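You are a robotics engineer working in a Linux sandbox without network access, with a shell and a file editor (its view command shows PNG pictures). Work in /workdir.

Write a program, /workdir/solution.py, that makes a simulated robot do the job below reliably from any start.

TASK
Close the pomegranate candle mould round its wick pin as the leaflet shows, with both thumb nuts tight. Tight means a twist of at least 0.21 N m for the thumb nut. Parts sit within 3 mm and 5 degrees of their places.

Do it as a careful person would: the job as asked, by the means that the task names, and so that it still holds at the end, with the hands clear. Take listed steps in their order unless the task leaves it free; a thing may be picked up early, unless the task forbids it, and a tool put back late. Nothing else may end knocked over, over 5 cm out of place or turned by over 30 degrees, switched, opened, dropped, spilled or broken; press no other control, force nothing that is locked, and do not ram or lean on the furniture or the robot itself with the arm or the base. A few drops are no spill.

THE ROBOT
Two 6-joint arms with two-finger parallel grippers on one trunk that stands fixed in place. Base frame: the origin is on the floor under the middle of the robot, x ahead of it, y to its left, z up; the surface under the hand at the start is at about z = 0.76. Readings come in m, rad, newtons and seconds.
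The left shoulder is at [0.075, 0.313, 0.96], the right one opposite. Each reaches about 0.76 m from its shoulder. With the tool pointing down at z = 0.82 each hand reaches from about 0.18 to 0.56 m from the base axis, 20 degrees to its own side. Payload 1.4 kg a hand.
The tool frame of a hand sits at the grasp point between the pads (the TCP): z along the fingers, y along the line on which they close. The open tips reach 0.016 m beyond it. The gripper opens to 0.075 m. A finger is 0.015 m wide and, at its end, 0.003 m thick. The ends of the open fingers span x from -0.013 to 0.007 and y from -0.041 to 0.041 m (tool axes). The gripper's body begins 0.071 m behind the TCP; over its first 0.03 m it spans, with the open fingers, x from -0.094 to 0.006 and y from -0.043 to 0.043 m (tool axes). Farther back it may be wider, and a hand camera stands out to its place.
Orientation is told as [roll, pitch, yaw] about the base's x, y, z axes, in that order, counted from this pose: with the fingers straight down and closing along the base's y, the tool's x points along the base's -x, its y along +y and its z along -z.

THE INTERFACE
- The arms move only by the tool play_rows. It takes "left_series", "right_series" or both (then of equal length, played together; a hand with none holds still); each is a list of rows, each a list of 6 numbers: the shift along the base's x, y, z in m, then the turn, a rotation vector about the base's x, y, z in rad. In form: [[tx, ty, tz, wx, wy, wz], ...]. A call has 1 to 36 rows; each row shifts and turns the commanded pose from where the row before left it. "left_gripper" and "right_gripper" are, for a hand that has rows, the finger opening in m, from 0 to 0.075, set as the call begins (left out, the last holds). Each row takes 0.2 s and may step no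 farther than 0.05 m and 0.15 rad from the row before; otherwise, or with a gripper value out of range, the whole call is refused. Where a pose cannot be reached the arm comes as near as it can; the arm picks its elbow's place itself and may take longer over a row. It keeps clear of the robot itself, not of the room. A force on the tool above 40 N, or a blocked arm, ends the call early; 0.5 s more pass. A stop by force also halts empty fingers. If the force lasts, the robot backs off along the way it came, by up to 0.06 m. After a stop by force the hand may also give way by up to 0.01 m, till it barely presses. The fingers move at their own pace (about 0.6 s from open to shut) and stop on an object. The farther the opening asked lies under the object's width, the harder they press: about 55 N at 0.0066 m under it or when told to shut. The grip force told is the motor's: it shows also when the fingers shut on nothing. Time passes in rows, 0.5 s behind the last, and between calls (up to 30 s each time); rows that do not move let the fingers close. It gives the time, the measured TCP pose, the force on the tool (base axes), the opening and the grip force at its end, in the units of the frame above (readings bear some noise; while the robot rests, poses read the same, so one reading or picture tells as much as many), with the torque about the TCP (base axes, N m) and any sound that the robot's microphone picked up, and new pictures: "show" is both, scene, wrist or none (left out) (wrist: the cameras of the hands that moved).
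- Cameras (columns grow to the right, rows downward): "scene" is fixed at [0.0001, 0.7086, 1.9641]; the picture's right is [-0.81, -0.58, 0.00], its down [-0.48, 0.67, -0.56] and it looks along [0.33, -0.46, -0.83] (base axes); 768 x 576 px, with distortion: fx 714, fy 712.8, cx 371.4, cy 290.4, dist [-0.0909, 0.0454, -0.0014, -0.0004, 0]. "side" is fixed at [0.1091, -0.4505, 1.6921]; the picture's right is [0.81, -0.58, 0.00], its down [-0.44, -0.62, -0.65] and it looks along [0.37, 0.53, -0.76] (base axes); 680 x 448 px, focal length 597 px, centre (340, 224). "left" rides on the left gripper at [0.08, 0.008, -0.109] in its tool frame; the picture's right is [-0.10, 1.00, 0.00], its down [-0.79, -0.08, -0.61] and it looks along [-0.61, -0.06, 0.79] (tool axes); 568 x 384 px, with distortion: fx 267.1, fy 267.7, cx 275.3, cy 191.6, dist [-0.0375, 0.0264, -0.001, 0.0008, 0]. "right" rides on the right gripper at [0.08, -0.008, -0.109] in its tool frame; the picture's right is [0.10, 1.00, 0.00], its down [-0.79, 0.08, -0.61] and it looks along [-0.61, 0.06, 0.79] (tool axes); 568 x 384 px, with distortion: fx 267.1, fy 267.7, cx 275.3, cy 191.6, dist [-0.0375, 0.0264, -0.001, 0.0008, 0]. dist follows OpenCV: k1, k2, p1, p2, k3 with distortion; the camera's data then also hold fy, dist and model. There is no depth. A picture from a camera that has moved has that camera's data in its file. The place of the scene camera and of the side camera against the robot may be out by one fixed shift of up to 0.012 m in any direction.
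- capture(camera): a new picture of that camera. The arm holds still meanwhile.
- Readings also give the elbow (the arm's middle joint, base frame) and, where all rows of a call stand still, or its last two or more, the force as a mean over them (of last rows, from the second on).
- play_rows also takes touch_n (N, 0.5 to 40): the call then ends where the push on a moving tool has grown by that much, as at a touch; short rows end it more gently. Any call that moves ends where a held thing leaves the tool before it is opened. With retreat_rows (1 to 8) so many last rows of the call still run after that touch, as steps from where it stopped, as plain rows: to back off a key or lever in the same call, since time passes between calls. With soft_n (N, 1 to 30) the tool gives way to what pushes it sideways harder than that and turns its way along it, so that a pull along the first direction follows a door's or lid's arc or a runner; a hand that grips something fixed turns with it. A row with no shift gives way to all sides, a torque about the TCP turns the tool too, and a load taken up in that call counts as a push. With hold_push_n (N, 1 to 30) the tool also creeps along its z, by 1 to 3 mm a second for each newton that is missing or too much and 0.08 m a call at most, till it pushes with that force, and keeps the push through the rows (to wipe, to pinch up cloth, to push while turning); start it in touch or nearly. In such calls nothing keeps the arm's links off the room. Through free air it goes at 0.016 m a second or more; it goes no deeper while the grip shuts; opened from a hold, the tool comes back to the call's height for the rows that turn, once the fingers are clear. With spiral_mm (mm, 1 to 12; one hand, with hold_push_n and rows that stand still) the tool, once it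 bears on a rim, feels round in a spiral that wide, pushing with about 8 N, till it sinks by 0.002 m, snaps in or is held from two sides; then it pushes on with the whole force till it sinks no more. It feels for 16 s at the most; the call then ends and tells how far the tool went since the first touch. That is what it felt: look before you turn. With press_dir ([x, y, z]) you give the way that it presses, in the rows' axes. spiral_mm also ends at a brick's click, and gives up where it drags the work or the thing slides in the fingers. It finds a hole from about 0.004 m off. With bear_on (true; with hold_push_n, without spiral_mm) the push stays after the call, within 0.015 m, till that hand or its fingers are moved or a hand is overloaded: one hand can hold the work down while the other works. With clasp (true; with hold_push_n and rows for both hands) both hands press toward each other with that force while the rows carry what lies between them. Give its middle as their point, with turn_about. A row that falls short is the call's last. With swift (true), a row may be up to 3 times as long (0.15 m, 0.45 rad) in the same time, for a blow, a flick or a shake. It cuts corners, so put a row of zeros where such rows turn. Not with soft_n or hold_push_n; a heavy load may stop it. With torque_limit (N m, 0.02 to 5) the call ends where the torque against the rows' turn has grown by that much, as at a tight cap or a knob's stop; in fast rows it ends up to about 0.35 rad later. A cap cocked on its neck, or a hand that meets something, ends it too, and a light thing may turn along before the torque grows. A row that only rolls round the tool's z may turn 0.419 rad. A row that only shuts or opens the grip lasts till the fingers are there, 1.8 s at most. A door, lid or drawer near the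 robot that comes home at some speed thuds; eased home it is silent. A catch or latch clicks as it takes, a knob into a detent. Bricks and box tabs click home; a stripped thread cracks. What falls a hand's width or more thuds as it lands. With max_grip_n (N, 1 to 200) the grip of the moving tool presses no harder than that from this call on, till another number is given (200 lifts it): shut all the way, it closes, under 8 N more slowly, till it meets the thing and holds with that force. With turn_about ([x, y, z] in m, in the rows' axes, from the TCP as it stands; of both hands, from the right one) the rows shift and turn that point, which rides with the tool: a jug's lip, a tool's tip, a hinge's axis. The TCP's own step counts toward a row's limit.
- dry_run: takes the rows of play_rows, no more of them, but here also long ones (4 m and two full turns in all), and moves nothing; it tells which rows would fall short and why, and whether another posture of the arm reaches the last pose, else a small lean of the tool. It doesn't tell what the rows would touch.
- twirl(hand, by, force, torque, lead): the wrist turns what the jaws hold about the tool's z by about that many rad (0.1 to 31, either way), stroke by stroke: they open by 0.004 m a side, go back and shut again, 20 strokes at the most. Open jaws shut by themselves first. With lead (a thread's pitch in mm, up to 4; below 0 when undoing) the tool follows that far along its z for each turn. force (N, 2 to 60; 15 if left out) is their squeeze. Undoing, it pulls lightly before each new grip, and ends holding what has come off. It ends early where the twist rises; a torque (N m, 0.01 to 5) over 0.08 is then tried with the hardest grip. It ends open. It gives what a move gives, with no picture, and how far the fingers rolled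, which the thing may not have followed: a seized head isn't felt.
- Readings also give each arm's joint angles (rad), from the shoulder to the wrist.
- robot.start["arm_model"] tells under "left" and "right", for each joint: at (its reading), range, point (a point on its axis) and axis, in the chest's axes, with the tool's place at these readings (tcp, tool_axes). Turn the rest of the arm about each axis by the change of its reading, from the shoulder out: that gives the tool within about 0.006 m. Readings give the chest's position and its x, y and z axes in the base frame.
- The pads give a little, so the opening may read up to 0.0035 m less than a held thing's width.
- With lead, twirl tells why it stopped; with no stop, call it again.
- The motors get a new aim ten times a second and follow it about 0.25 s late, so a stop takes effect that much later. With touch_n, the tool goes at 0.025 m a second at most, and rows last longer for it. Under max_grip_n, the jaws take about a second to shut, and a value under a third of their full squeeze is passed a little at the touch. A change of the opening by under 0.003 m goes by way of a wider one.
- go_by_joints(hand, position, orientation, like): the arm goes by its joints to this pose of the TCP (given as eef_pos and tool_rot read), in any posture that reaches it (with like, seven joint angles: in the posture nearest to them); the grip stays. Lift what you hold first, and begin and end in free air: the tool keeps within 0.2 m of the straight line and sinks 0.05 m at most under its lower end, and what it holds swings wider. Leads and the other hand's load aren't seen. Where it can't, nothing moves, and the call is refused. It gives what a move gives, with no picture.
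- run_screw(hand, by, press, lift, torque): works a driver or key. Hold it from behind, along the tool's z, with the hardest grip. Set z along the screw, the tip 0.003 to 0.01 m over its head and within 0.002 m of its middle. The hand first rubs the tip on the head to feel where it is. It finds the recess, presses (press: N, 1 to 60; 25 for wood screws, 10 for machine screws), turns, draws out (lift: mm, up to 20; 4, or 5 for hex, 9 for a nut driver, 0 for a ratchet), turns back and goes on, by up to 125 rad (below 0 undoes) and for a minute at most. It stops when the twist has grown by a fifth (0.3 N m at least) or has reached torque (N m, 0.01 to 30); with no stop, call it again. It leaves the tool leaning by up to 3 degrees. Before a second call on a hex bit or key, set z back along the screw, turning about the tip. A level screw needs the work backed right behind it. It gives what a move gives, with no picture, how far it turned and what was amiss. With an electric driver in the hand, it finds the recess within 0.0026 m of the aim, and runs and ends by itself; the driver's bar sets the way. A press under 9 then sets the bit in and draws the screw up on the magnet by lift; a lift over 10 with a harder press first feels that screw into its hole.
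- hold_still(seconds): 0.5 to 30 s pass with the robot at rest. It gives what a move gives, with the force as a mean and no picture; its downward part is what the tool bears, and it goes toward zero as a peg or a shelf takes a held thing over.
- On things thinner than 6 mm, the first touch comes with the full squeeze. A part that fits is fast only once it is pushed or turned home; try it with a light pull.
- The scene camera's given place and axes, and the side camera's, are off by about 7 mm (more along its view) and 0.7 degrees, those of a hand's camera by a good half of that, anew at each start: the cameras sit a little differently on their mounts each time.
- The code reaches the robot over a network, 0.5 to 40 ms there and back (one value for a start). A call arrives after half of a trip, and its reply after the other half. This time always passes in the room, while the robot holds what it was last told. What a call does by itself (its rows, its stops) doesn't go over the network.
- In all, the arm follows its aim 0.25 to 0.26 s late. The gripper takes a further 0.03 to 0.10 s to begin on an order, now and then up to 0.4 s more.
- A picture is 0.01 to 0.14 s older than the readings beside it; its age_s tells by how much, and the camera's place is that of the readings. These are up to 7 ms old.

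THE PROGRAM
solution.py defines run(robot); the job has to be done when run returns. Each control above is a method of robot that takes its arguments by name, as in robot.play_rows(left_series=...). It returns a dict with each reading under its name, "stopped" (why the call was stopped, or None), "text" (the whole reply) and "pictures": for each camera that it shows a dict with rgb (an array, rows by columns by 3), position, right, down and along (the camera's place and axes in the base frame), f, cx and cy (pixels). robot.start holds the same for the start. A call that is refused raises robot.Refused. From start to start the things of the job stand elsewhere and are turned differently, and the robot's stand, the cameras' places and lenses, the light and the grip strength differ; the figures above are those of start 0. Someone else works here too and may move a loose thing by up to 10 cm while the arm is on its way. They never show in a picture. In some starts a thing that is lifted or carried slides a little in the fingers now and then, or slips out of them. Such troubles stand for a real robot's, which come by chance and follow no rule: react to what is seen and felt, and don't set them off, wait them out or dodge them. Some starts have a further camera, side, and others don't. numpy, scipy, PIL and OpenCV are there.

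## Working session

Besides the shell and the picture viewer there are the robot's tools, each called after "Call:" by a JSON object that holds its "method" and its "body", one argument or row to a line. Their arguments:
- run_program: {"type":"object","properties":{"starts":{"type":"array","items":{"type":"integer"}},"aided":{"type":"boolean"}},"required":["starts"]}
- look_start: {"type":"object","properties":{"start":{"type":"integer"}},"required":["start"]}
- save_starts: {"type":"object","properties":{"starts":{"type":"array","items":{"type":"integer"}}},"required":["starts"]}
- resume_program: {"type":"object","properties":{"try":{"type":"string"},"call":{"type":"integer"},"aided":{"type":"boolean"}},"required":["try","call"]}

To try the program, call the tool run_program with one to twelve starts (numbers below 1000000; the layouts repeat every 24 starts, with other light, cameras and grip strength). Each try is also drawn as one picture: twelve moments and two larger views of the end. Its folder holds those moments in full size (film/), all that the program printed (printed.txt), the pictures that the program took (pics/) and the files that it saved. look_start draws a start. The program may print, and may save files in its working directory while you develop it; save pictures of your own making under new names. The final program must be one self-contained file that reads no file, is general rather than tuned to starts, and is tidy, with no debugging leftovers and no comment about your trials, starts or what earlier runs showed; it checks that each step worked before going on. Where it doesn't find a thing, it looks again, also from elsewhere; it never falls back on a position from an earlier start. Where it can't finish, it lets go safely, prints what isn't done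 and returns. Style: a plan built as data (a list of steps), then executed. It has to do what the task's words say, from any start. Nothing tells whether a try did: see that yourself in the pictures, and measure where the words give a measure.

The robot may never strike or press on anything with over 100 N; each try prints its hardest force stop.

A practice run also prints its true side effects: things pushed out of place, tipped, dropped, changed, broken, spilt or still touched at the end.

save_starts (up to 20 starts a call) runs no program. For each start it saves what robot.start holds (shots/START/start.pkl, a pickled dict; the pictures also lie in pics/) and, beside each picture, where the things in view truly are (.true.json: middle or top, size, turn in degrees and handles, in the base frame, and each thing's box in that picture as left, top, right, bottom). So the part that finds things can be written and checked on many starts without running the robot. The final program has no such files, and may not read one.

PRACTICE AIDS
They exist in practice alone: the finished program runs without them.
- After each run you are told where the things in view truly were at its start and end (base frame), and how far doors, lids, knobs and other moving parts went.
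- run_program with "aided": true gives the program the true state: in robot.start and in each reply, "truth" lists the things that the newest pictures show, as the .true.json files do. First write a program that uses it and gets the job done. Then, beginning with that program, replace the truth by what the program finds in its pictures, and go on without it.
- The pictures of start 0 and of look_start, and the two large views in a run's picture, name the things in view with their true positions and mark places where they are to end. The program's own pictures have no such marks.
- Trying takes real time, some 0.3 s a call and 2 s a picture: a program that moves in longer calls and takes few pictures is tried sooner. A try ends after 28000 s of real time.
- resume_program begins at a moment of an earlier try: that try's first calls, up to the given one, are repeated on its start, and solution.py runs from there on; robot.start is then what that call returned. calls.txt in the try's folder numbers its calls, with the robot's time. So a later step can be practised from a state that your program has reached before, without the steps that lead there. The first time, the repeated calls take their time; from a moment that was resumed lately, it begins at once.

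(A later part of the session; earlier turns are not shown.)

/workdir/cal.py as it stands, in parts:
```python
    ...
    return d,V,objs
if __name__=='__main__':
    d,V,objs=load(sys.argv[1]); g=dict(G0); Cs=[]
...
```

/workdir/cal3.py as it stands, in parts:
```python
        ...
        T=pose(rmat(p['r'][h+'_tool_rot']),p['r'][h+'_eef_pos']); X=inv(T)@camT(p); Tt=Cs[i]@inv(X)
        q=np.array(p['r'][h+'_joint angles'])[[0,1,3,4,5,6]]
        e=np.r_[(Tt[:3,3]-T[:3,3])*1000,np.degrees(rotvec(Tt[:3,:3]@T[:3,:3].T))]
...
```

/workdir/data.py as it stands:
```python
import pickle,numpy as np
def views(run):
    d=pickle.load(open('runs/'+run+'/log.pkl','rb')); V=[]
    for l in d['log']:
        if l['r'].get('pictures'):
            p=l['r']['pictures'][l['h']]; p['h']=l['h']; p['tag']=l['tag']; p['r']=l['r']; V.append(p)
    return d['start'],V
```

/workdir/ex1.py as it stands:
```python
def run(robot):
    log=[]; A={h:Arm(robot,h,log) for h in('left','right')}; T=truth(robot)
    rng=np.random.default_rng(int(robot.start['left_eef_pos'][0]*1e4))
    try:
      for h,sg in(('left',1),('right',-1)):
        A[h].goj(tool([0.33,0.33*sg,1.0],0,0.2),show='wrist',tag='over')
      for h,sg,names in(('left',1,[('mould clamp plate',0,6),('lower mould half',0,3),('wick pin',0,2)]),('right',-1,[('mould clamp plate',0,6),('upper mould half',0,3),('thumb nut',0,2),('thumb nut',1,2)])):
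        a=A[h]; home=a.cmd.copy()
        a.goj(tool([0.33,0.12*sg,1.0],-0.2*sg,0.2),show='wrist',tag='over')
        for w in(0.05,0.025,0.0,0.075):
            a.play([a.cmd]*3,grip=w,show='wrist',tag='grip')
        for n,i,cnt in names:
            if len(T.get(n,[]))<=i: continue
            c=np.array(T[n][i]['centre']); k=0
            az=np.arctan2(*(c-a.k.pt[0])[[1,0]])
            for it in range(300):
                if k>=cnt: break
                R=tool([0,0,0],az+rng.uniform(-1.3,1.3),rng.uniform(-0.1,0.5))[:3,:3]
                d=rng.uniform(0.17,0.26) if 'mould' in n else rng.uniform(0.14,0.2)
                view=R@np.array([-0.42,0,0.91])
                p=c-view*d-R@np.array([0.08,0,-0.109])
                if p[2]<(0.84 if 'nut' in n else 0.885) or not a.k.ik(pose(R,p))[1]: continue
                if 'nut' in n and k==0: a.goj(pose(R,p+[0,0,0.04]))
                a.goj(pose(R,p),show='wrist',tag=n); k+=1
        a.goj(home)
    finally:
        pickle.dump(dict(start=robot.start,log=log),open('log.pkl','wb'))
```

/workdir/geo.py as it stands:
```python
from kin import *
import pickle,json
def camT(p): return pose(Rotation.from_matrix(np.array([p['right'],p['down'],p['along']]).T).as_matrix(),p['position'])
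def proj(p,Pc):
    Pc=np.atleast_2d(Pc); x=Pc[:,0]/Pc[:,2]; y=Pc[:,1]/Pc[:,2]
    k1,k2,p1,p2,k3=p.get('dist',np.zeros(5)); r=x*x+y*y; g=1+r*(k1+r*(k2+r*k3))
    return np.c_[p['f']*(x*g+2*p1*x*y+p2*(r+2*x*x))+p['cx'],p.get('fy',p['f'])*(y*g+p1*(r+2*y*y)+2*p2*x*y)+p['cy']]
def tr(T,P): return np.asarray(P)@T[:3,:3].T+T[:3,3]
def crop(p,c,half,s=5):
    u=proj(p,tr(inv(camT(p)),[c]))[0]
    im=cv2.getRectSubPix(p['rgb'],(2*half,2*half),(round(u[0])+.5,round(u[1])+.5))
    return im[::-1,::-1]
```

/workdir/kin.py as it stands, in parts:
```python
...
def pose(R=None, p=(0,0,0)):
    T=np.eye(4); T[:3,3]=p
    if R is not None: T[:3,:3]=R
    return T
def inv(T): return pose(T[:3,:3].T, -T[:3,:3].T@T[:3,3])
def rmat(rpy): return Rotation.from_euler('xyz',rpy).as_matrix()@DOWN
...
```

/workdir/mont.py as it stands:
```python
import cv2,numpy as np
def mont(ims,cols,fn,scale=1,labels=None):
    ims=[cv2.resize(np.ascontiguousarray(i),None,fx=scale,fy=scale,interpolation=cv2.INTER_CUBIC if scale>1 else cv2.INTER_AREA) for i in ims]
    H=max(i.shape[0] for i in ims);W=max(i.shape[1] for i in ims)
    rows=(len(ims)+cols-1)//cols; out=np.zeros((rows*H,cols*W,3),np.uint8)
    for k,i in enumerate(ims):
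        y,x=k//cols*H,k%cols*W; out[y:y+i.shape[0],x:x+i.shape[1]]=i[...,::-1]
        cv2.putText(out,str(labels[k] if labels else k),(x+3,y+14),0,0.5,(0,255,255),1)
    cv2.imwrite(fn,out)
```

View /workdir/v/a.png

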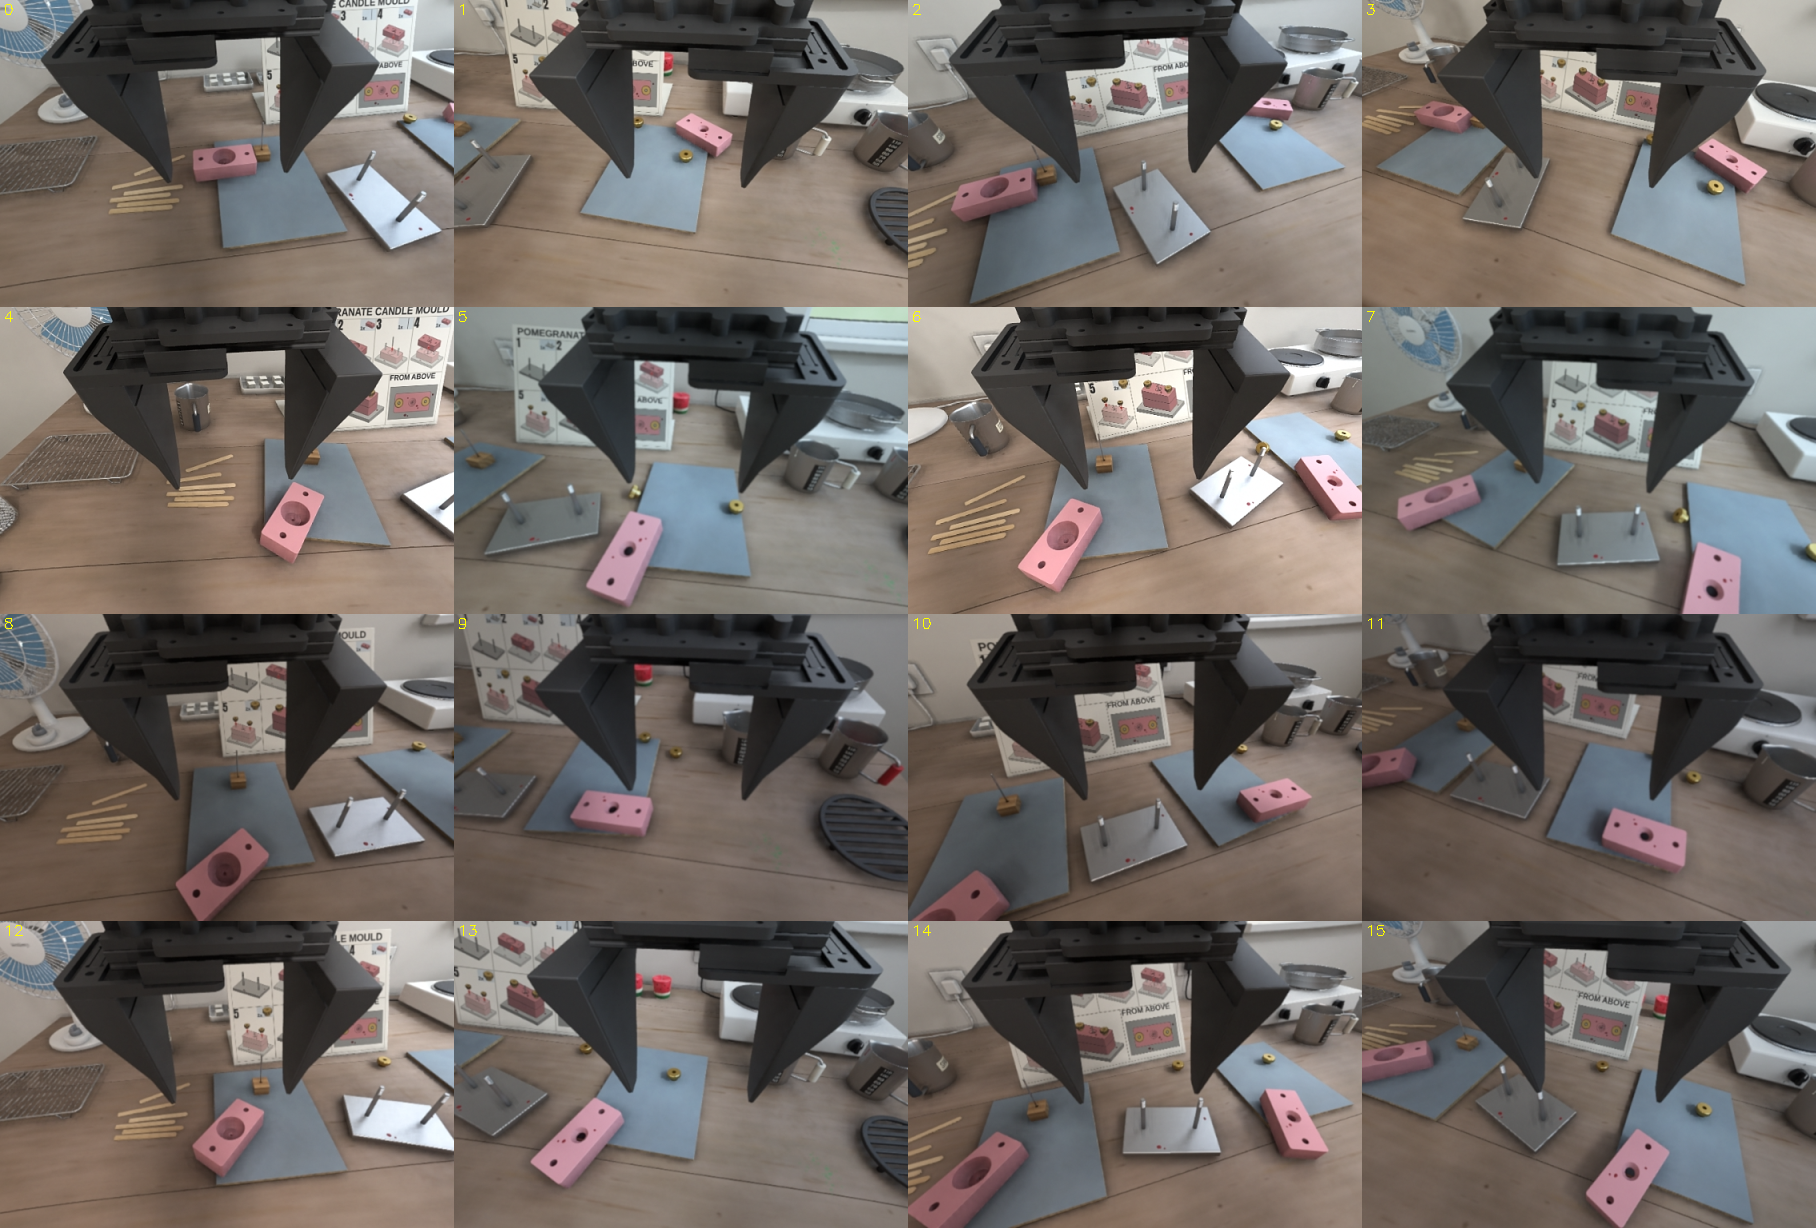

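View /workdir/v/b.png

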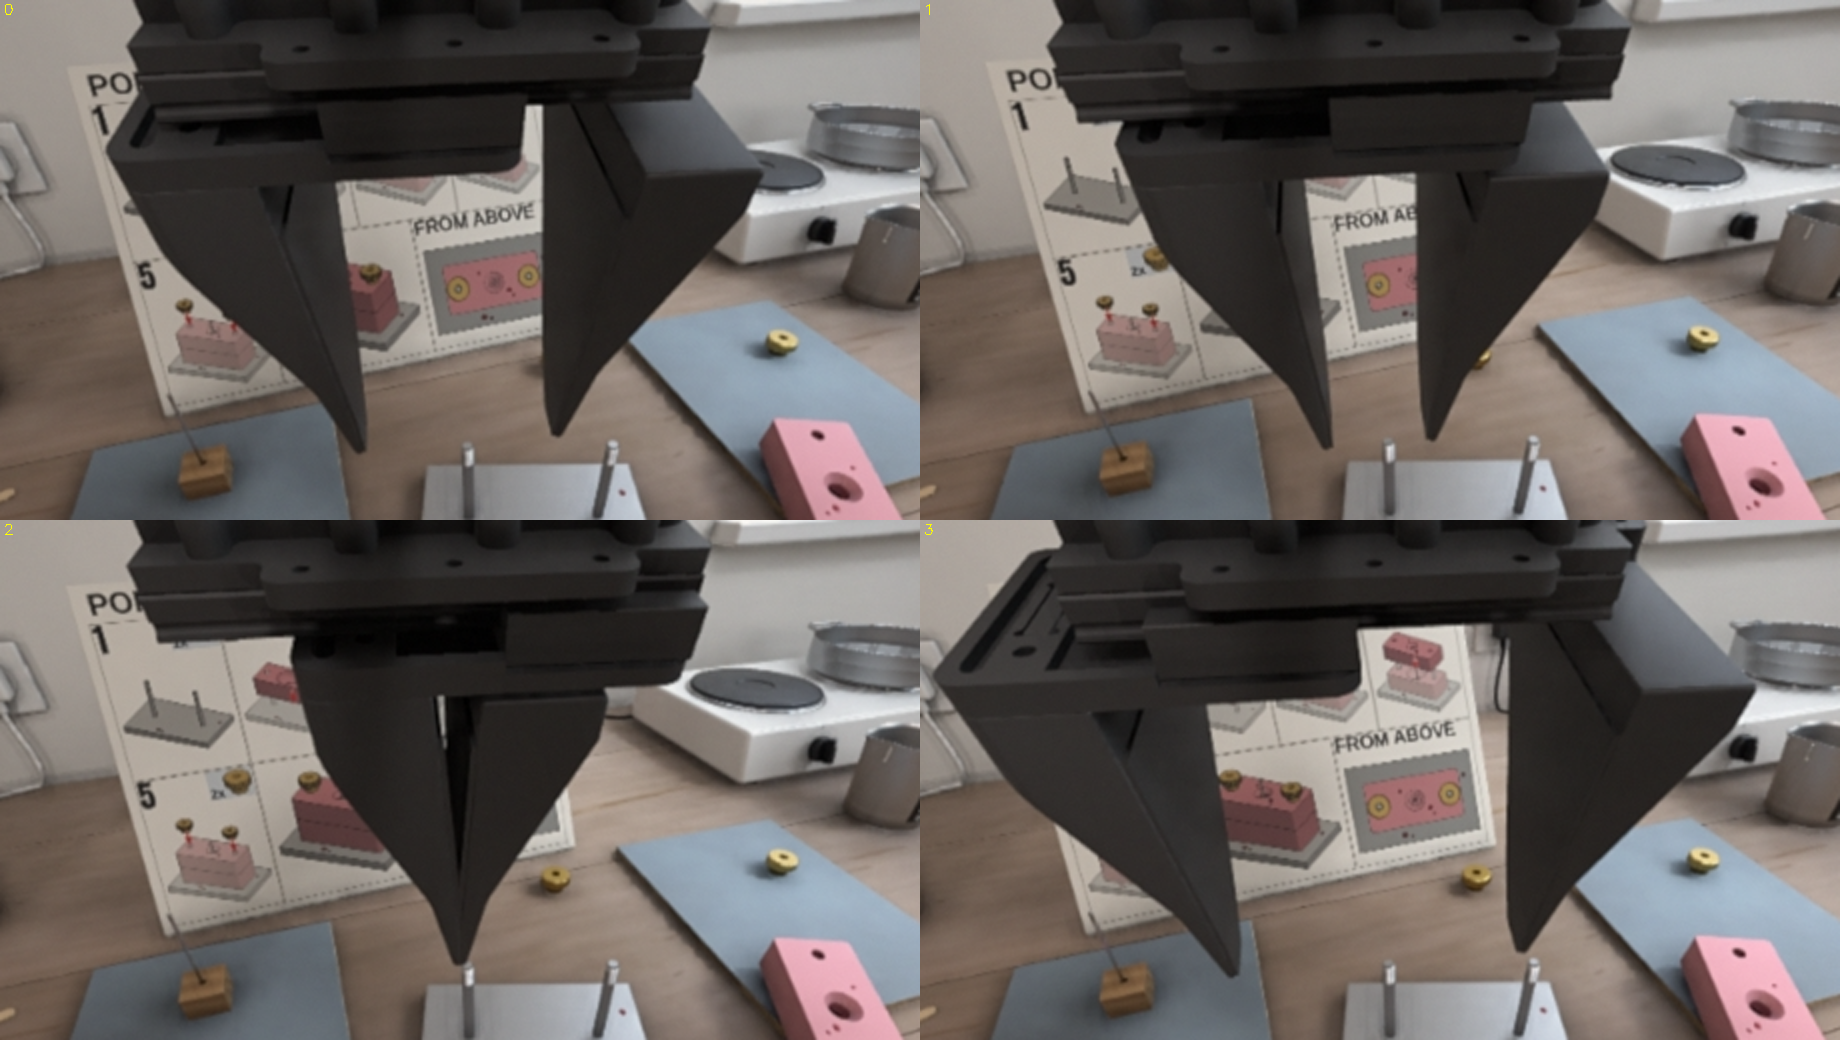

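```bash
cd /workdir; cat > fing.py <<'E'
from cal import *
from data import views
np.set_printoptions(precision=1,suppress=True,linewidth=200)
st,V=views('006_start16'); G=[p for p in V if p['tag']=='grip'][:4]
def mount(p): return inv(pose(rmat(p['r'][p['h']+'_tool_rot']),p['r'][p['h']+'_eef_pos']))@camT(p)
def px(x,y): return np.array([567-(x/2+60-.25),383-(y/2-.25)])
pts={'B corner':(-1,{0:(760,173),1:(690,176),2:(607,178),3:(833,168)}),'B k1':(-1,{0:(745,211),1:(677,214),2:(601,217),3:(815,206)}),
'B k2':(-1,{0:(595,385),1:(546,390),2:(486,385),3:(645,378)}),'B tip':(-1,{0:(557,436),1:(511,440),2:(461,445),3:(602,431)}),
'B ink':(-1,{0:(545,405),1:(502,410),3:(588,402)}),'B intop':(-1,{0:(543,103),3:(590,103)}),'B back':(-1,{0:(697,96),1:(644,101),3:(716,43)}),
'A corner':(1,{0:(108,152),1:(197,145),2:(292,135),3:(15,157)}),'A k1':(1,{0:(165,260),1:(235,250),2:(316,230),3:(92,270)}),
'A k2':(1,{0:(325,405),1:(378,395),2:(437,390),3:(277,410)}),'A tip':(1,{0:(362,453),1:(409,448),2:(458,445),3:(315,457)}),'A ink':(1,{0:(367,423),1:(413,420),3:(321,427)}),
'A rack':(1,{0:(520,168),1:(602,166),2:(688,158),3:(438,172)})}
for k,(s,d) in pts.items():
    def f(x): return np.concatenate([proj(G[i],tr(inv(mount(G[i])),[x+[0,s*G[i]['r']['left_grip_width']/2,0]]))[0]-px(*u) for i,u in d.items()])
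    r=least_squares(f,[0,0,0.],x_scale=.01); print(k,r.x*1000,np.abs(r.fun).max().round(1))
print(mount(G[0])[:3,3]*1000, mount(G[0])[:3,:3].round(3)*100)
for s in (5,11,13):
    st,V=views(f'006_start{s}'); print([ (mount(p)[:3,3]*1000,p['f'],p['cx'],p['cy']) for p in V[:2]])
E
python3 fing.py
```

```text
B corner [  5.3 -23.7 -62.6] 2.2
B k1 [  6.1 -23.7 -56. ] 1.4
B k2 [  5.9  -6.3 -10.2] 2.7
B tip [ 6.9  0.1 10.8] 1.0
B ink [-6.6 -0.1 16. ] 0.7
B intop [-55.6  -1.3 -46.5] 0.4
B back [-95.  -57.7 -33.9] 18.2
A corner [  5.   23.6 -71.3] 2.7
A k1 [  3.4  24.7 -51.9] 7.6
A k2 [ 4.3  6.1 -8.5] 1.8
A tip [ 6.4  1.1 11.9] 0.4
A ink [-2.5 -0.  11.5] 0.4
A rack [  8.7 -33.6 -67.2] 1.8
[  79.     7.  -109.2] [[ -9.8 -78.8 -60.8]
 [ 99.5  -7.8  -6. ]
 [ -0.  -61.   79.2]]
[(array([  80.5,    9.3, -109.3]), 267.1, 275.3, 191.6), (array([  79.8,   -6.8, -108.8]), 267.1, 275.3, 191.6)]
[(array([  79.9,    9.2, -108.8]), 267.1, 275.3, 191.6), (array([  79.3,   -7.1, -109.1]), 267.1, 275.3, 191.6)]
[(array([  80.4,    6.4, -109.2]), 267.1, 275.3, 191.6), (array([  80.3,   -8.7, -109.5]), 267.1, 275.3, 191.6)]
```

```bash
cd /workdir; mkdir -p src; cat > src/10_geometry.py <<'E'

# ---------------------------------------------------------------- geometry

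def rot(vector):
    return cv2.Rodrigues(np.asarray(vector, float))[0]


def rotvec(matrix):
    return Rotation.from_matrix(matrix).as_rotvec()


def pose(matrix=None, point=(0, 0, 0)):
    result = np.eye(4)
    result[:3, 3] = point
    if matrix is not None:
        result[:3, :3] = matrix
    return result


def shift(x=0.0, y=0.0, z=0.0):
    return pose(None, (x, y, z))


def turn(x=0.0, y=0.0, z=0.0):
    return pose(rot((x, y, z)))


def inv(T):
    return pose(T[:3, :3].T, -T[:3, :3].T @ T[:3, 3])


def apply(T, points):
    return np.asarray(points, float) @ T[:3, :3].T + T[:3, 3]


def nudged(T, step):
    """T after a small shift and turn in its own axes."""
    return T @ pose(rot(step[3:6]), step[:3])


def step_between(A, B):
    D = inv(A) @ B
    return np.r_[D[:3, 3], rotvec(D[:3, :3])]


def blend(A, B, share):
    return pose(rot(share * rotvec(B[:3, :3] @ A[:3, :3].T)) @ A[:3, :3], A[:3, 3] + share * (B[:3, 3] - A[:3, 3]))


def unit(vector):
    return np.asarray(vector, float) / (norm(vector, axis=-1, keepdims=True) + 1e-12)


def heading(vector):
    return np.arctan2(vector[1], vector[0])


def tilt(T):
    return np.arccos(np.clip(T[2, 2], -1, 1))


def level(T):
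    return shift(*T[:3, 3]) @ turn(z=heading(T[:3, 0]))


def stiffness(millimetres, degrees):
    """Information matrix of a pose that is known to within so much along and about its axes."""
    spread = np.r_[np.ones(3) * millimetres * MM, np.ones(3) * degrees * DEG]
    return np.diag(spread ** -2.0)
E
cat > src/00_head.py <<'E'
"""Close the pomegranate candle mould round its wick pin and tighten both thumb nuts."""
from collections import namedtuple

import cv2
import numpy as np
from numpy.linalg import norm
from scipy.spatial.transform import Rotation

MM, DEG = 1e-3, np.pi / 180
TABLE = 0.76

E
cat > src/20_shapes.py <<'E'

# ---------------------------------------------------------------- the parts' shapes
# A shape's frame has its origin in the middle of its underside and z upward; sizes are in mm.
# An edge is a row of points with their directions.

def line(a, b, count):
    a, b = np.array(a, float), np.array(b, float)
    return np.c_[a + np.linspace(0, 1, count)[:, None] * (b - a), np.tile(unit(b - a), (count, 1))]


def ring(x, y, z, radius, count, facing=None, least=0.0):
    """A level circle, or only the part of it whose outside faces the given way."""
    angle = np.arange(count) * 2 * np.pi / count
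    out = np.c_[np.cos(angle), np.sin(angle), 0 * angle]
    edge = np.c_[(x, y, z) + radius * out, np.cross((0, 0, 1), out)]
    return edge if facing is None else edge[out[:, :2] @ unit(facing[:2]) > least]


def rim(length, width, z, corner, count, eye=None):
    """A level rectangle without its corners, or only the sides that the eye looks at."""
    edges = [np.zeros((0, 6))]
    for sx, sy in ((1, 0), (-1, 0), (0, 1), (0, -1)):
        middle = np.array([sx * length, sy * width, z])
        half = np.array([sy * (length - corner), sx * (width - corner), 0])
        if eye is None or (eye - middle) @ (sx, sy, 0) > 0.2 * abs(eye[2] - z):
            edges.append(line(middle - half, middle + half, int(count * norm(half) / length) + 2))
    return np.vstack(edges)


def flanks(x, radius, low, high, eye, count):
    """The two outlines of an upright rod."""
    side = radius * unit([-eye[1], eye[0] - x])
    return np.vstack([line((x + s[0], s[1], low), (x + s[0], s[1], high), count) for s in (side, -side)])


def box(length, width, low, high):
    return np.array([(x, y, z) for x in (length, -length) for y in (width, -width) for z in (low, high)]) * MM


PLATE_TOP, STUD_TOP, STUD_X = 12.0, 85.0, 46.2
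LOWER_TOP, UPPER_TOP, SOCKET_TOP = 34.0, 30.0, 12.0
NUT_TOP, HOLDER_TOP, PIN_LENGTH = 18.0, 22.0, 85.0


def plate_edges(eye, low=PLATE_TOP):
    edges = [rim(80, 49.8, PLATE_TOP, 4, 26)]
    for x in (STUD_X, -STUD_X):
        to_eye = eye - (x, 0, 0)
        edges += [flanks(x, 3.9, low + 2, STUD_TOP - 3, eye, int((STUD_TOP - low) / 4) + 2),
                  ring(x, 0, STUD_TOP - 1, 3.4, 12, -to_eye, 0.3), ring(x, 0, low, 3.9, 12, to_eye, 0.3)]
    return edges


def half_edges(eye, top, hole, middle):
    return [rim(61.1, 29, top, 6, 26), rim(61.1, 29, 0.8, 6, 14, eye), ring(STUD_X, 0, top, hole, 20),
            ring(-STUD_X, 0, top, hole, 20), ring(0, 0, top, middle, int(middle + 24))]


def nut_edges(eye):
    return [ring(0, 0, NUT_TOP, 4, 16), ring(0, 0, NUT_TOP - 0.5, 13.6, 40, -eye, -0.1), ring(0, 0, 8.5, 13.6, 40, eye, 0.1)]


def holder_edges(eye):
    return [rim(15, 15, HOLDER_TOP, 2, 10), rim(15, 15, 0, 2, 8, eye), ring(0, 0, HOLDER_TOP, 2.5, 8, eye, -0.5)]


Shape = namedtuple("Shape", "name edges drops hull")
NO_DROPS = np.zeros((0, 3))
PLATE = Shape("clamp plate", plate_edges,
              np.array([(-20.3, -38.9, PLATE_TOP), (-11.3, -41.8, PLATE_TOP), (68.4, 20.5, PLATE_TOP)]) * MM,
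              box(80, 50, 0, PLATE_TOP))
LOWER = Shape("lower mould half", lambda eye: half_edges(eye, LOWER_TOP, 4.6, 23), NO_DROPS, box(61, 29, 0, LOWER_TOP))
UPPER = Shape("upper mould half", lambda eye: half_edges(eye, UPPER_TOP, 4.7, 12.2),
              np.array([(18.2, -11.8, UPPER_TOP), (22.1, -18.9, UPPER_TOP), (-17.1, 14.3, UPPER_TOP)]) * MM,
              box(61, 29, 0, UPPER_TOP))
NUT = Shape("thumb nut", nut_edges, NO_DROPS, np.vstack([ring(0, 0, z, r, 12)[:, :3] for z, r in ((0, 8), (8, 14), (NUT_TOP, 14))]) * MM)
HOLDER = Shape("pin holder", holder_edges, NO_DROPS, box(15, 15, 0, HOLDER_TOP))

# The hand, in the tool's frame; a finger's y counts from its pad.
FINGER_OUTER = np.array([(6, 23.7, -56), (6, 6.3, -8), (6, 1.5, 14)])
FINGER_INNER = np.array([(-56, 0, -44), (-6.6, 0, 16)])
FINGER = np.array([(7, 24, -75), (7, 24, -54), (7, 2, 15), (7, 0, 15), (-7, 0, 16), (-7, 3, 16), (7, 0, -75), (-80, 0, -75),
                   (-60, 0, -46), (-80, 22, -75)]) * MM
PALM = np.array([(x, y, z) for x in (9, -94) for y in (46, -46) for z in (-66, -100)]) * MM


def finger_shape(opening):
    edges = []
    for side in (1, -1):
        outer, inner = ((points + (0, opening / 2 / MM, 0)) * (1, side, 1) for points in (FINGER_OUTER, FINGER_INNER))
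        for a, b, first, count in ((outer[0], outer[1], 0.3, 12), (outer[1], outer[2], 0.1, 10), (inner[0], inner[1], 0.3, 14),
                                   (inner[1], outer[2], 0.2, 5)):
            edges.append(line(a + first * (b - a), a + 0.9 * (b - a), count))
    return Shape("fingers", lambda eye: edges, NO_DROPS, None)


def hand_hulls(opening):
    return [(FINGER + (0, opening / 2, 0)) * (1, side, 1) for side in (1, -1)] + [PALM]
E
cat > src/30_vision.py <<'E'

# ---------------------------------------------------------------- seeing

Fit = namedtuple("Fit", "pose info match seen")  # pose in the camera, its information, share of edges found, share in view


class View:
    """One picture, with what is needed to lay shapes on it."""

    def __init__(self, picture):
        self.rgb = picture["rgb"]
        self.size = np.array(self.rgb.shape[1::-1])
        self.focal = np.array([picture["f"], picture.get("fy", picture["f"])])
        self.centre = np.array([picture["cx"], picture["cy"]])
        self.dist = np.array(picture.get("dist", np.zeros(5)), float)
        axes = np.array([picture[name] for name in ("right", "down", "along")]).T
        self.camera = pose(Rotation.from_matrix(axes).as_matrix(), picture["position"])
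        smooth = cv2.GaussianBlur(self.rgb.astype(np.float32), (0, 0), 0.7)
        smooth *= 130 / max(np.median(smooth[self.size[1] // 2:]), 30)
        self.slopes = [cv2.Scharr(smooth, -1, dx, 1 - dx) / 32 for dx in (1, 0)]
        red, green, blue = np.log(smooth + 12).transpose(2, 0, 1)
        pink = red + blue - 2 * green
        self.pink = pink - np.median(pink)
        self.yellow = (red + green) / 2 - blue
        self.red = red - green
        self.grey = smooth.mean(2)
        self.hidden = np.zeros(self.grey.shape, np.uint8)
        self.drops = self.find_drops()

    def find_drops(self):
        """Middles of the small spots that are redder than all round them."""
        lift = cv2.morphologyEx(self.red, cv2.MORPH_TOPHAT, cv2.getStructuringElement(cv2.MORPH_ELLIPSE, (21, 21)))
        peak = cv2.dilate(lift, np.ones((7, 7), np.uint8))
        count, labels, stats, _ = cv2.connectedComponentsWithStats(((lift > 0.6 * peak) & (lift > 0.16) & (self.pink > 0.12)).astype(np.uint8))
        rows, columns = np.nonzero(labels)
        label, weight = labels[rows, columns], (lift - 0.55 * peak)[rows, columns]
        sums = [np.bincount(label, weight * value, count) for value in (columns, rows, 1)]
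        small = (stats[:, 2:4].max(1) < 20) & (sums[2] > 0)
        return np.c_[sums[0], sums[1]][small] / sums[2][small, None]

    def project(self, points):
        flat = points[..., :2] / np.maximum(points[..., 2:], 0.01)
        x, y = np.moveaxis(np.clip(flat, -3, 3), -1, 0)
        k1, k2, p1, p2, k3 = self.dist
        r = np.minimum(x * x + y * y, 2)
        gain = 1 + r * (k1 + r * (k2 + r * k3))
        bent = np.stack([x * gain + 2 * p1 * x * y + p2 * (r + 2 * x * x), y * gain + p1 * (r + 2 * y * y) + 2 * p2 * x * y], -1)
        return bent * self.focal + self.centre

    def ray(self, pixel):
        point = np.r_[(pixel - self.centre) / self.focal, 1]
        for _ in range(4):
            point[:2] += (pixel - self.project(point)) / self.focal
        return unit(point)

    def on_level(self, pixel, height):
        """The place in the room at this height that the pixel shows."""
        way = self.camera[:3, :3] @ self.ray(np.asarray(pixel, float))
        return self.camera[:3, 3] + way * (height - self.camera[2, 3]) / min(way[2], -0.05)

    def outline(self, hulls, margin=3):
        """A mask of convex bodies that are given in the camera's frame."""
        mask = np.zeros_like(self.hidden)
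        for hull in hulls:
            if hull[:, 2].max() > 0.01:
                cv2.fillConvexPoly(mask, cv2.convexHull(np.round(self.project(hull)).astype(np.int32)), 1)
        return cv2.dilate(mask, np.ones((2 * margin + 1,) * 2, np.uint8))

    def free(self, pixels, hidden=None):
        at = np.clip(np.round(pixels).astype(int), 0, self.size - 1)
        inside = ((pixels > 2) & (pixels < self.size - 3)).all(-1)
        return inside & ((self.hidden if hidden is None else hidden)[at[..., 1], at[..., 0]] == 0)

    @staticmethod
    def sample(image, pixels):
        pixels = pixels.astype(np.float32)
        return cv2.remap(image, pixels[..., 0], pixels[..., 1], cv2.INTER_CUBIC, borderMode=cv2.BORDER_REPLICATE)

    def motion(self, T, points):
        """How the points' pixels move with a small step of the pose T."""
        x, y, z = apply(T, points).T
        lens = np.zeros((len(points), 2, 3))
        lens[:, 0, 0], lens[:, 1, 1], lens[:, 0, 2], lens[:, 1, 2] = 1 / z, 1 / z, -x / z ** 2, -y / z ** 2
        lens = lens * self.focal[:, None] @ T[:3, :3]
        return np.concatenate([lens, np.cross(points[:, None], lens)], 2)

    def lay(self, shape, T):
        """The shape's edge points at the pose T, their pixels and the edges' normals in the picture."""
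        edges = np.vstack(shape.edges(inv(T)[:3, 3] / MM))
        points = edges[:, :3] * MM
        pixels = self.project(apply(T, points))
        along = unit(self.project(apply(T, points + edges[:, 3:] * 1e-4)) - pixels)
        return points, pixels, np.c_[-along[:, 1], along[:, 0]]

    def edges_near(self, pixels, normals, reach):
        """Along each normal: where the picture has edges that run the right way, and how clear they are."""
        steps = np.arange(-reach - 0.5, reach + 0.6, 0.5)
        gx, gy = (self.sample(slope, pixels[:, None] + steps[:, None] * normals[:, None]) for slope in self.slopes)
        nx, ny = normals.T[:, :, None, None]
        across, along = norm(gx * nx + gy * ny, axis=2), norm(gy * nx - gx * ny, axis=2)
        before, here, after = across[:, :-2], across[:, 1:-1], across[:, 2:]
        fine = np.clip(0.5 * (before - after) / (before - 2 * here + after - 1e-6), -0.5, 0.5)
        clear = np.maximum(here ** 2 - 2 * along[:, 1:-1] ** 2, 0) / (here ** 2 + 25) * ((here > before) & (here >= after))
        return steps[1:-1] + 0.5 * fine, clear * (1 + np.minimum(here, 40) / 40) / 2

    def fit(self, shape, guess, prior, reach=8, hidden=None):
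        """The pose near the guess at which the shape's edges and wax drops lie best on the picture."""
        T = guess
        for width in (reach, max(reach / 2, 2), 2):
            points, pixels, normals = self.lay(shape, T)
            free = self.free(pixels, hidden) & (apply(T, points)[:, 2] > 0.03)
            if free.sum() < 12:
                return Fit(guess, np.zeros((6, 6)), 0.0, 0.0)
            places, clear = self.edges_near(pixels[free], normals[free], width)
            slope = np.einsum("ni,nij->nj", normals[free], self.motion(T, points[free]))
            spots = self.project(apply(T, shape.drops))
            shown = self.free(spots, hidden)
            gaps, spot_slope = self.drops[None] - spots[shown, None], self.motion(T, shape.drops[shown])
            step, drift = np.zeros(6), step_between(guess, T)
            for blur in np.geomspace(width / 2, max(width / 6, 0.5), 6):
                like = clear * np.exp(-0.5 * ((places - (slope @ step)[:, None]) / blur) ** 2)
                share = like / (like.sum(1, keepdims=True) + 0.15)
                spot_like = np.exp(-0.25 * ((gaps - (spot_slope @ step)[:, None]) ** 2).sum(2) / blur ** 2)
                spot_share = 10 * spot_like / (spot_like.sum(1, keepdims=True) + 0.1)
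                info = (slope.T * share.sum(1) @ slope + np.einsum("n,nij,nik->jk", spot_share.sum(1), spot_slope, spot_slope))
                pull = slope.T @ (share * places).sum(1) + np.einsum("nm,nmi,nij->j", spot_share, gaps, spot_slope)
                noise = (2 * blur) ** 2
                step = np.linalg.solve(info / noise + prior, pull / noise - prior @ drift)
            T = nudged(T, step)
        match = (share.sum() + spot_share.sum()) / (free.sum() + 10 * shown.sum())
        return Fit(T, info, match, free.mean())
E
cat > build.sh <<'E'
#!/bin/bash
cd /workdir; cat src/[0-9]*.py > lib.py
E
chmod +x build.sh; ./build.sh
cat > dev.py <<'E'
from lib import *
from data import views
from mont import mont
import pickle,time
np.set_printoptions(precision=2,suppress=True,linewidth=200)
def readT(r,h): return pose(Rotation.from_euler('xyz',r[h+'_tool_rot']).as_matrix()@np.diag([-1.,1,-1]),r[h+'_eef_pos'])
def overlay(v,items,s=2,crop=None,hidden=True):
    im=cv2.resize(v.rgb,None,fx=s,fy=s,interpolation=cv2.INTER_CUBIC); U=[]
    if hidden:
        c,_=cv2.findContours(cv2.resize(v.hidden,None,fx=s,fy=s,interpolation=0),cv2.RETR_LIST,cv2.CHAIN_APPROX_SIMPLE); cv2.drawContours(im,c,-1,(0,90,255),1)
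    for sh,T in items:
        P,u,n=v.lay(sh,T); U.append(u)
        for q in u[v.free(u)]: cv2.circle(im,tuple(((q+.5)*s).astype(int)),1,(0,255,0),-1)
        for q in v.project(apply(T,sh.drops)): cv2.circle(im,tuple(((q+.5)*s).astype(int)),2,(0,255,255),-1)
    if crop:
        c=(np.vstack(U).min(0)+np.vstack(U).max(0))/2*s; im=cv2.getRectSubPix(im,(crop,crop) if np.isscalar(crop) else crop,tuple(np.clip(c,0,v.size*s).round()))
    return im[::-1,::-1]
E
cat > fing2.py <<'E'
from dev import *
import lib
from scipy.optimize import least_squares
G=[]
for s in (5,11,13,16):
    st,V=views(f'006_start{s}')
    for h in('left','right'):
        g=[(View(p),p['r'][h+'_grip_width'],inv(View(p).camera)@readT(p['r'],h)) for p in V if p['h']==h and p['tag'] in('grip','over') and p['r'][h+'_grip_width']>0.02]
        G.append(g)
off=np.zeros((len(G),3))
pr=stiffness(5,0.05)
for it in range(4):
    obs=[]
    for k,g in enumerate(G):
        fs=[v.fit(finger_shape(w),T@shift(*off[k]),pr,12 if it==0 else 4) for v,w,T in g]
        o=np.array([step_between(T,f.pose)[:3] for f,(v,w,T) in zip(fs,g)]); off[k]=np.median(o,0)
        if it==3: print(k,off[k]*1000,o.std(0)*1000,np.round([f.match for f in fs],2))
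        for v,w,T in g:
            P,u,n=v.lay(finger_shape(w),T@shift(*off[k])); t,c=v.edges_near(u,n,3); j=(c*np.exp(-t*t/8)).argmax(1); i=np.arange(len(u))
            obs.append((k,v,w,T,u+n*t[i,j][:,None],n,c[i,j]>.3))
    x0=np.r_[lib.FINGER_OUTER.ravel(),lib.FINGER_INNER.ravel(),off.ravel()*1000].astype(float)
    def f(x):
        lib.FINGER_OUTER=x[:9].reshape(3,3); lib.FINGER_INNER=x[9:15].reshape(2,3); o=x[15:].reshape(-1,3)/1000
        return np.concatenate([(((v.lay(finger_shape(w),T@shift(*o[k]))[1]-u)*n).sum(1))[m] for k,v,w,T,u,n,m in obs]+[(x[:15]-x0[:15])*.1,o.mean(0)*1e4])
    r=least_squares(f,x0,loss='soft_l1',f_scale=.4,max_nfev=5); f(r.x); off=r.x[15:].reshape(-1,3)/1000
    print(lib.FINGER_OUTER.tolist().__repr__()[:0],lib.FINGER_OUTER.ravel(),lib.FINGER_INNER.ravel(),np.median(abs(r.fun)))
ims=[]
for k,i in((0,0),(3,1),(5,2),(6,3)):
    v,w,T=G[k][i]; T=T@shift(*off[k]); v.hidden=v.outline([apply(T,H) for H in hand_hulls(w)]); im=overlay(v,[]); v.hidden*=0
    ims.append(np.minimum(overlay(v,[(finger_shape(w),T)]),255)[:520,100:1040]//2+im[:520,100:1040]//2)
mont(ims,2,'v/a.png',.9)
E
time python3 fing2.py
```

```text
 [  6.16  24.63 -55.66   3.89   7.49  -8.56   7.82   0.46  16.34] [-56.21   1.86 -43.82  -6.29  -0.58  17.56] 0.4053824961247978
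 [  5.12  25.59 -54.82   4.24   7.72  -9.81   5.43   1.33  21.07] [-59.37   2.6  -41.28  -7.12  -0.47  16.12] 0.2960362096423754
 [  6.13  25.33 -54.96   5.48   7.73 -11.2    6.48   1.34  20.19] [-58.12   2.66 -42.43  -6.65  -0.47  14.14] 0.2978842512011269
0 [ 1.36  5.64 -3.01] [0.23 0.03 0.27] [0.78 0.78 0.78 0.79 0.8 ]
1 [2.57 2.31 0.92] [0.14 0.12 0.11] [0.74 0.77 0.77 0.74 0.78]
2 [-1.25  0.92  0.71] [0.26 0.07 0.52] [0.75 0.75 0.77 0.75 0.77]
3 [-1.17  2.36  3.98] [0.27 0.14 0.4 ] [0.77 0.77 0.8  0.8  0.77]
4 [ 1.85 -1.46  0.03] [0.21 0.08 0.26] [0.76 0.77 0.76 0.74 0.77]
5 [2.08 0.33 1.43] [0.28 0.25 0.07] [0.73 0.75 0.75 0.74 0.73]
6 [-0.8   0.53 -1.04] [0.27 0.11 0.3 ] [0.79 0.79 0.79 0.81 0.79]
7 [ 3.2  -2.72 -7.97] [0.32 0.17 0.44] [0.77 0.79 0.81 0.8  0.81]
 [  7.17  24.97 -55.09   6.68   7.7  -12.51   7.49   1.39  19.44] [-57.     2.72 -43.44  -5.89  -0.44  12.56] 0.2966643572690058
real	0m7.882s
user	0m8.527s
sys	0m0.507s
```

View /workdir/v/a.png

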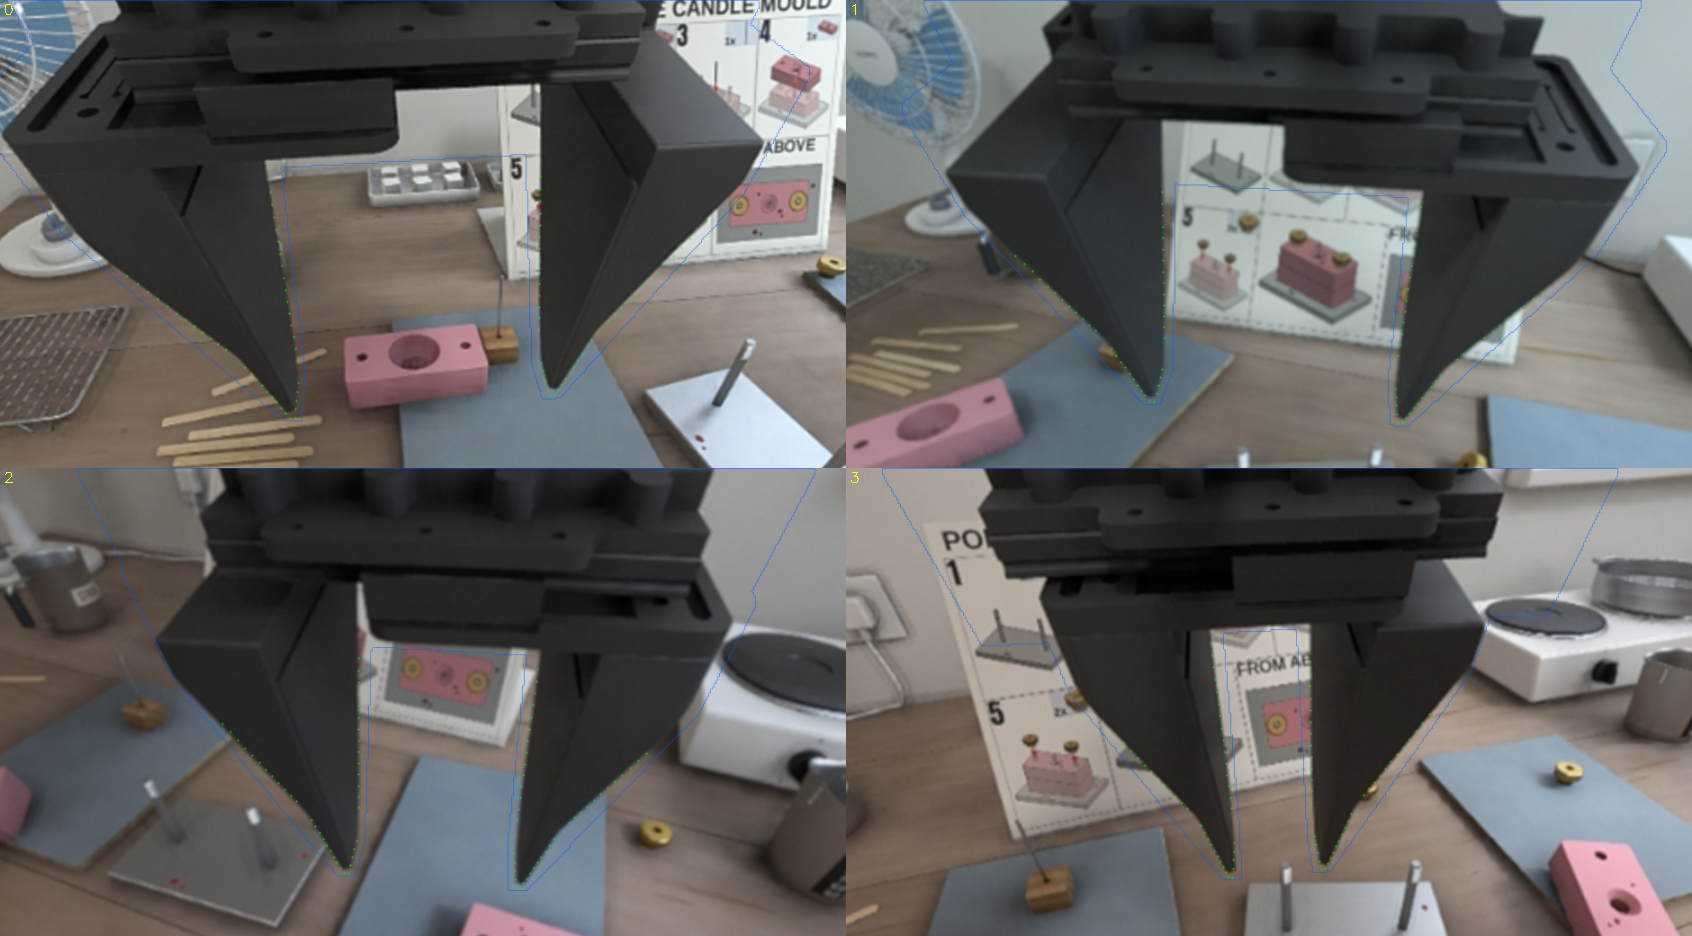

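```bash
cd /workdir; sed -i 's/\[(x\[:15\]-x0\[:15\])\*.1,o.mean(0)\*1e4\]/[(x[:15]-x0[:15])*.1,(x[[0,3,6]]-6.5)*50,(x[[8,14]]-16)*50]/; s/range(4):/range(6):/; s/it==3/it==5/' fing2.py; python3 fing2.py | tail -10
cat > cal4.py <<'E'
from dev import *
import sys
from kin import Kin
def robust_fit(v,sh,guess,spread=5,n=14,hidden=None,seed=0):
    rng=np.random.default_rng(seed); best=None
    for roll in (-3,0,3):
      for ax in (-4,-2,0,2,4):
        for ay in (-4,-2,0,2,4):
          T=turn(ax*DEG,ay*DEG,roll*DEG)@guess
          P,u,nn=v.lay(sh,T); m=v.free(u)
          if m.sum()<20: continue
          t,c=v.edges_near(u[m][::3],nn[m][::3],6); sc=(c*np.exp(-t*t/18)).max(1).mean()
          best=(best or [])+[(sc,T)]
    if not best: return None
    best.sort(key=lambda a:-a[0])
    fs=[v.fit(sh,T,stiffness(10,3),10) for sc,T in best[:6]]
    f=max(fs,key=lambda f:f.match)
    return v.fit(sh,f.pose,stiffness(30,10),2)
if __name__=='__main__':
  out={}
  for run in ['005_start3']+[f'006_start{s}' for s in(5,11,13,16)]:
    st,V=views(run); tt={t['name']:t for t in st['truth']}; rows=[]; ims=[]
    for p in V:
        nm={'mould clamp plate':PLATE,'lower mould half':LOWER,'upper mould half':UPPER}.get(p['tag'])
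        if nm is None: continue
        t=tt[p['tag']]; h=p['h']; v=View(p); Tr=readT(p['r'],h); X=inv(v.camera)@Tr
        f=v.fit(finger_shape(.075),X,stiffness(5,.05),12); v.hidden=v.outline([apply(f.pose,H) for H in hand_hulls(.075)])
        O=shift(*t['centre'][:2],t['centre'][2]-t['size'][2]/2)@turn(z=t['yaw']*DEG)
        g=robust_fit(v,nm,inv(v.camera)@O)
        if g is None: continue
        rows.append(dict(h=h,name=p['tag'],tilt=t['tilt'],O=O,fit=g.pose,info=g.info,match=g.match,seen=g.seen,X=X,Xf=f.pose,T=Tr,q=np.array(p['r'][h+'_joint angles'])[[0,1,3,4,5,6]]))
        if nm is PLATE: ims.append(overlay(v,[(nm,g.pose)],2,400))
    print(run,np.round([r['match'] for r in rows],2))
    out[run]=(dict((k,st[k]) for k in st if k!='pictures'),rows)
    if run.endswith('13'): mont(ims,4,'v/a.png',1)
  pickle.dump(out,open('fits.pkl','wb'))
E
time python3 cal4.py
```

```text
 [  6.62  24.12 -55.82   4.71   7.76 -11.99   6.61   1.1   16.01] [-57.44   2.29 -42.79  -6.75  -0.27  16.56] 0.33915855218949575
0 [ 2.35  5.67 -2.68] [0.27 0.03 0.25] [0.78 0.76 0.79 0.76 0.78]
1 [3.56 2.29 1.24] [0.19 0.13 0.21] [0.74 0.78 0.79 0.74 0.79]
2 [-0.33  0.98  1.14] [0.32 0.07 0.58] [0.73 0.72 0.72 0.7  0.73]
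3 [-0.22  2.31  4.26] [0.32 0.14 0.43] [0.77 0.77 0.8  0.78 0.77]
4 [ 2.85 -1.4   0.35] [0.27 0.08 0.32] [0.75 0.74 0.74 0.73 0.74]
5 [2.94 0.3  1.68] [0.33 0.25 0.08] [0.74 0.76 0.77 0.73 0.77]
6 [ 0.18  0.55 -0.76] [0.25 0.1  0.3 ] [0.8  0.8  0.79 0.78 0.8 ]
7 [ 4.08 -2.75 -7.68] [0.36 0.17 0.49] [0.75 0.81 0.8  0.78 0.8 ]
 [  5.76  24.59 -55.64   4.73   7.66 -12.06   6.5    1.07  16.01] [-57.47   2.3  -42.76  -6.7   -0.39  15.58] 0.33929581238665807
005_start3 [0.85 0.84 0.86 0.86 0.83 0.85 0.71 0.77 0.72 0.78 0.8  0.75 0.77 0.73 0.72 0.74 0.71 0.75 0.83 0.83 0.84 0.81 0.8  0.83 0.77 0.7  0.74 0.7  0.73 0.79 0.7  0.81 0.75 0.8  0.67 0.71]
006_start5 [0.83 0.82 0.78 0.79 0.81 0.82 0.85 0.86 0.86 0.82 0.7  0.79 0.75 0.7  0.68 0.81 0.18 0.81]
006_start11 [0.82 0.76 0.81 0.81 0.77 0.78 0.85 0.86 0.85 0.63 0.62 0.67 0.72 0.75 0.71 0.83 0.7  0.71]
006_start13 [0.79 0.78 0.76 0.75 0.8  0.79 0.86 0.86 0.85 0.6  0.78 0.79 0.62 0.66 0.62 0.76 0.79 0.82]
006_start16 [0.76 0.8  0.79 0.81 0.8  0.78 0.86 0.86 0.86 0.82 0.79 0.71 0.78 0.78 0.8  0.82 0.86 0.8 ]
real	0m11.703s
user	0m11.814s
sys	0m0.196s
```

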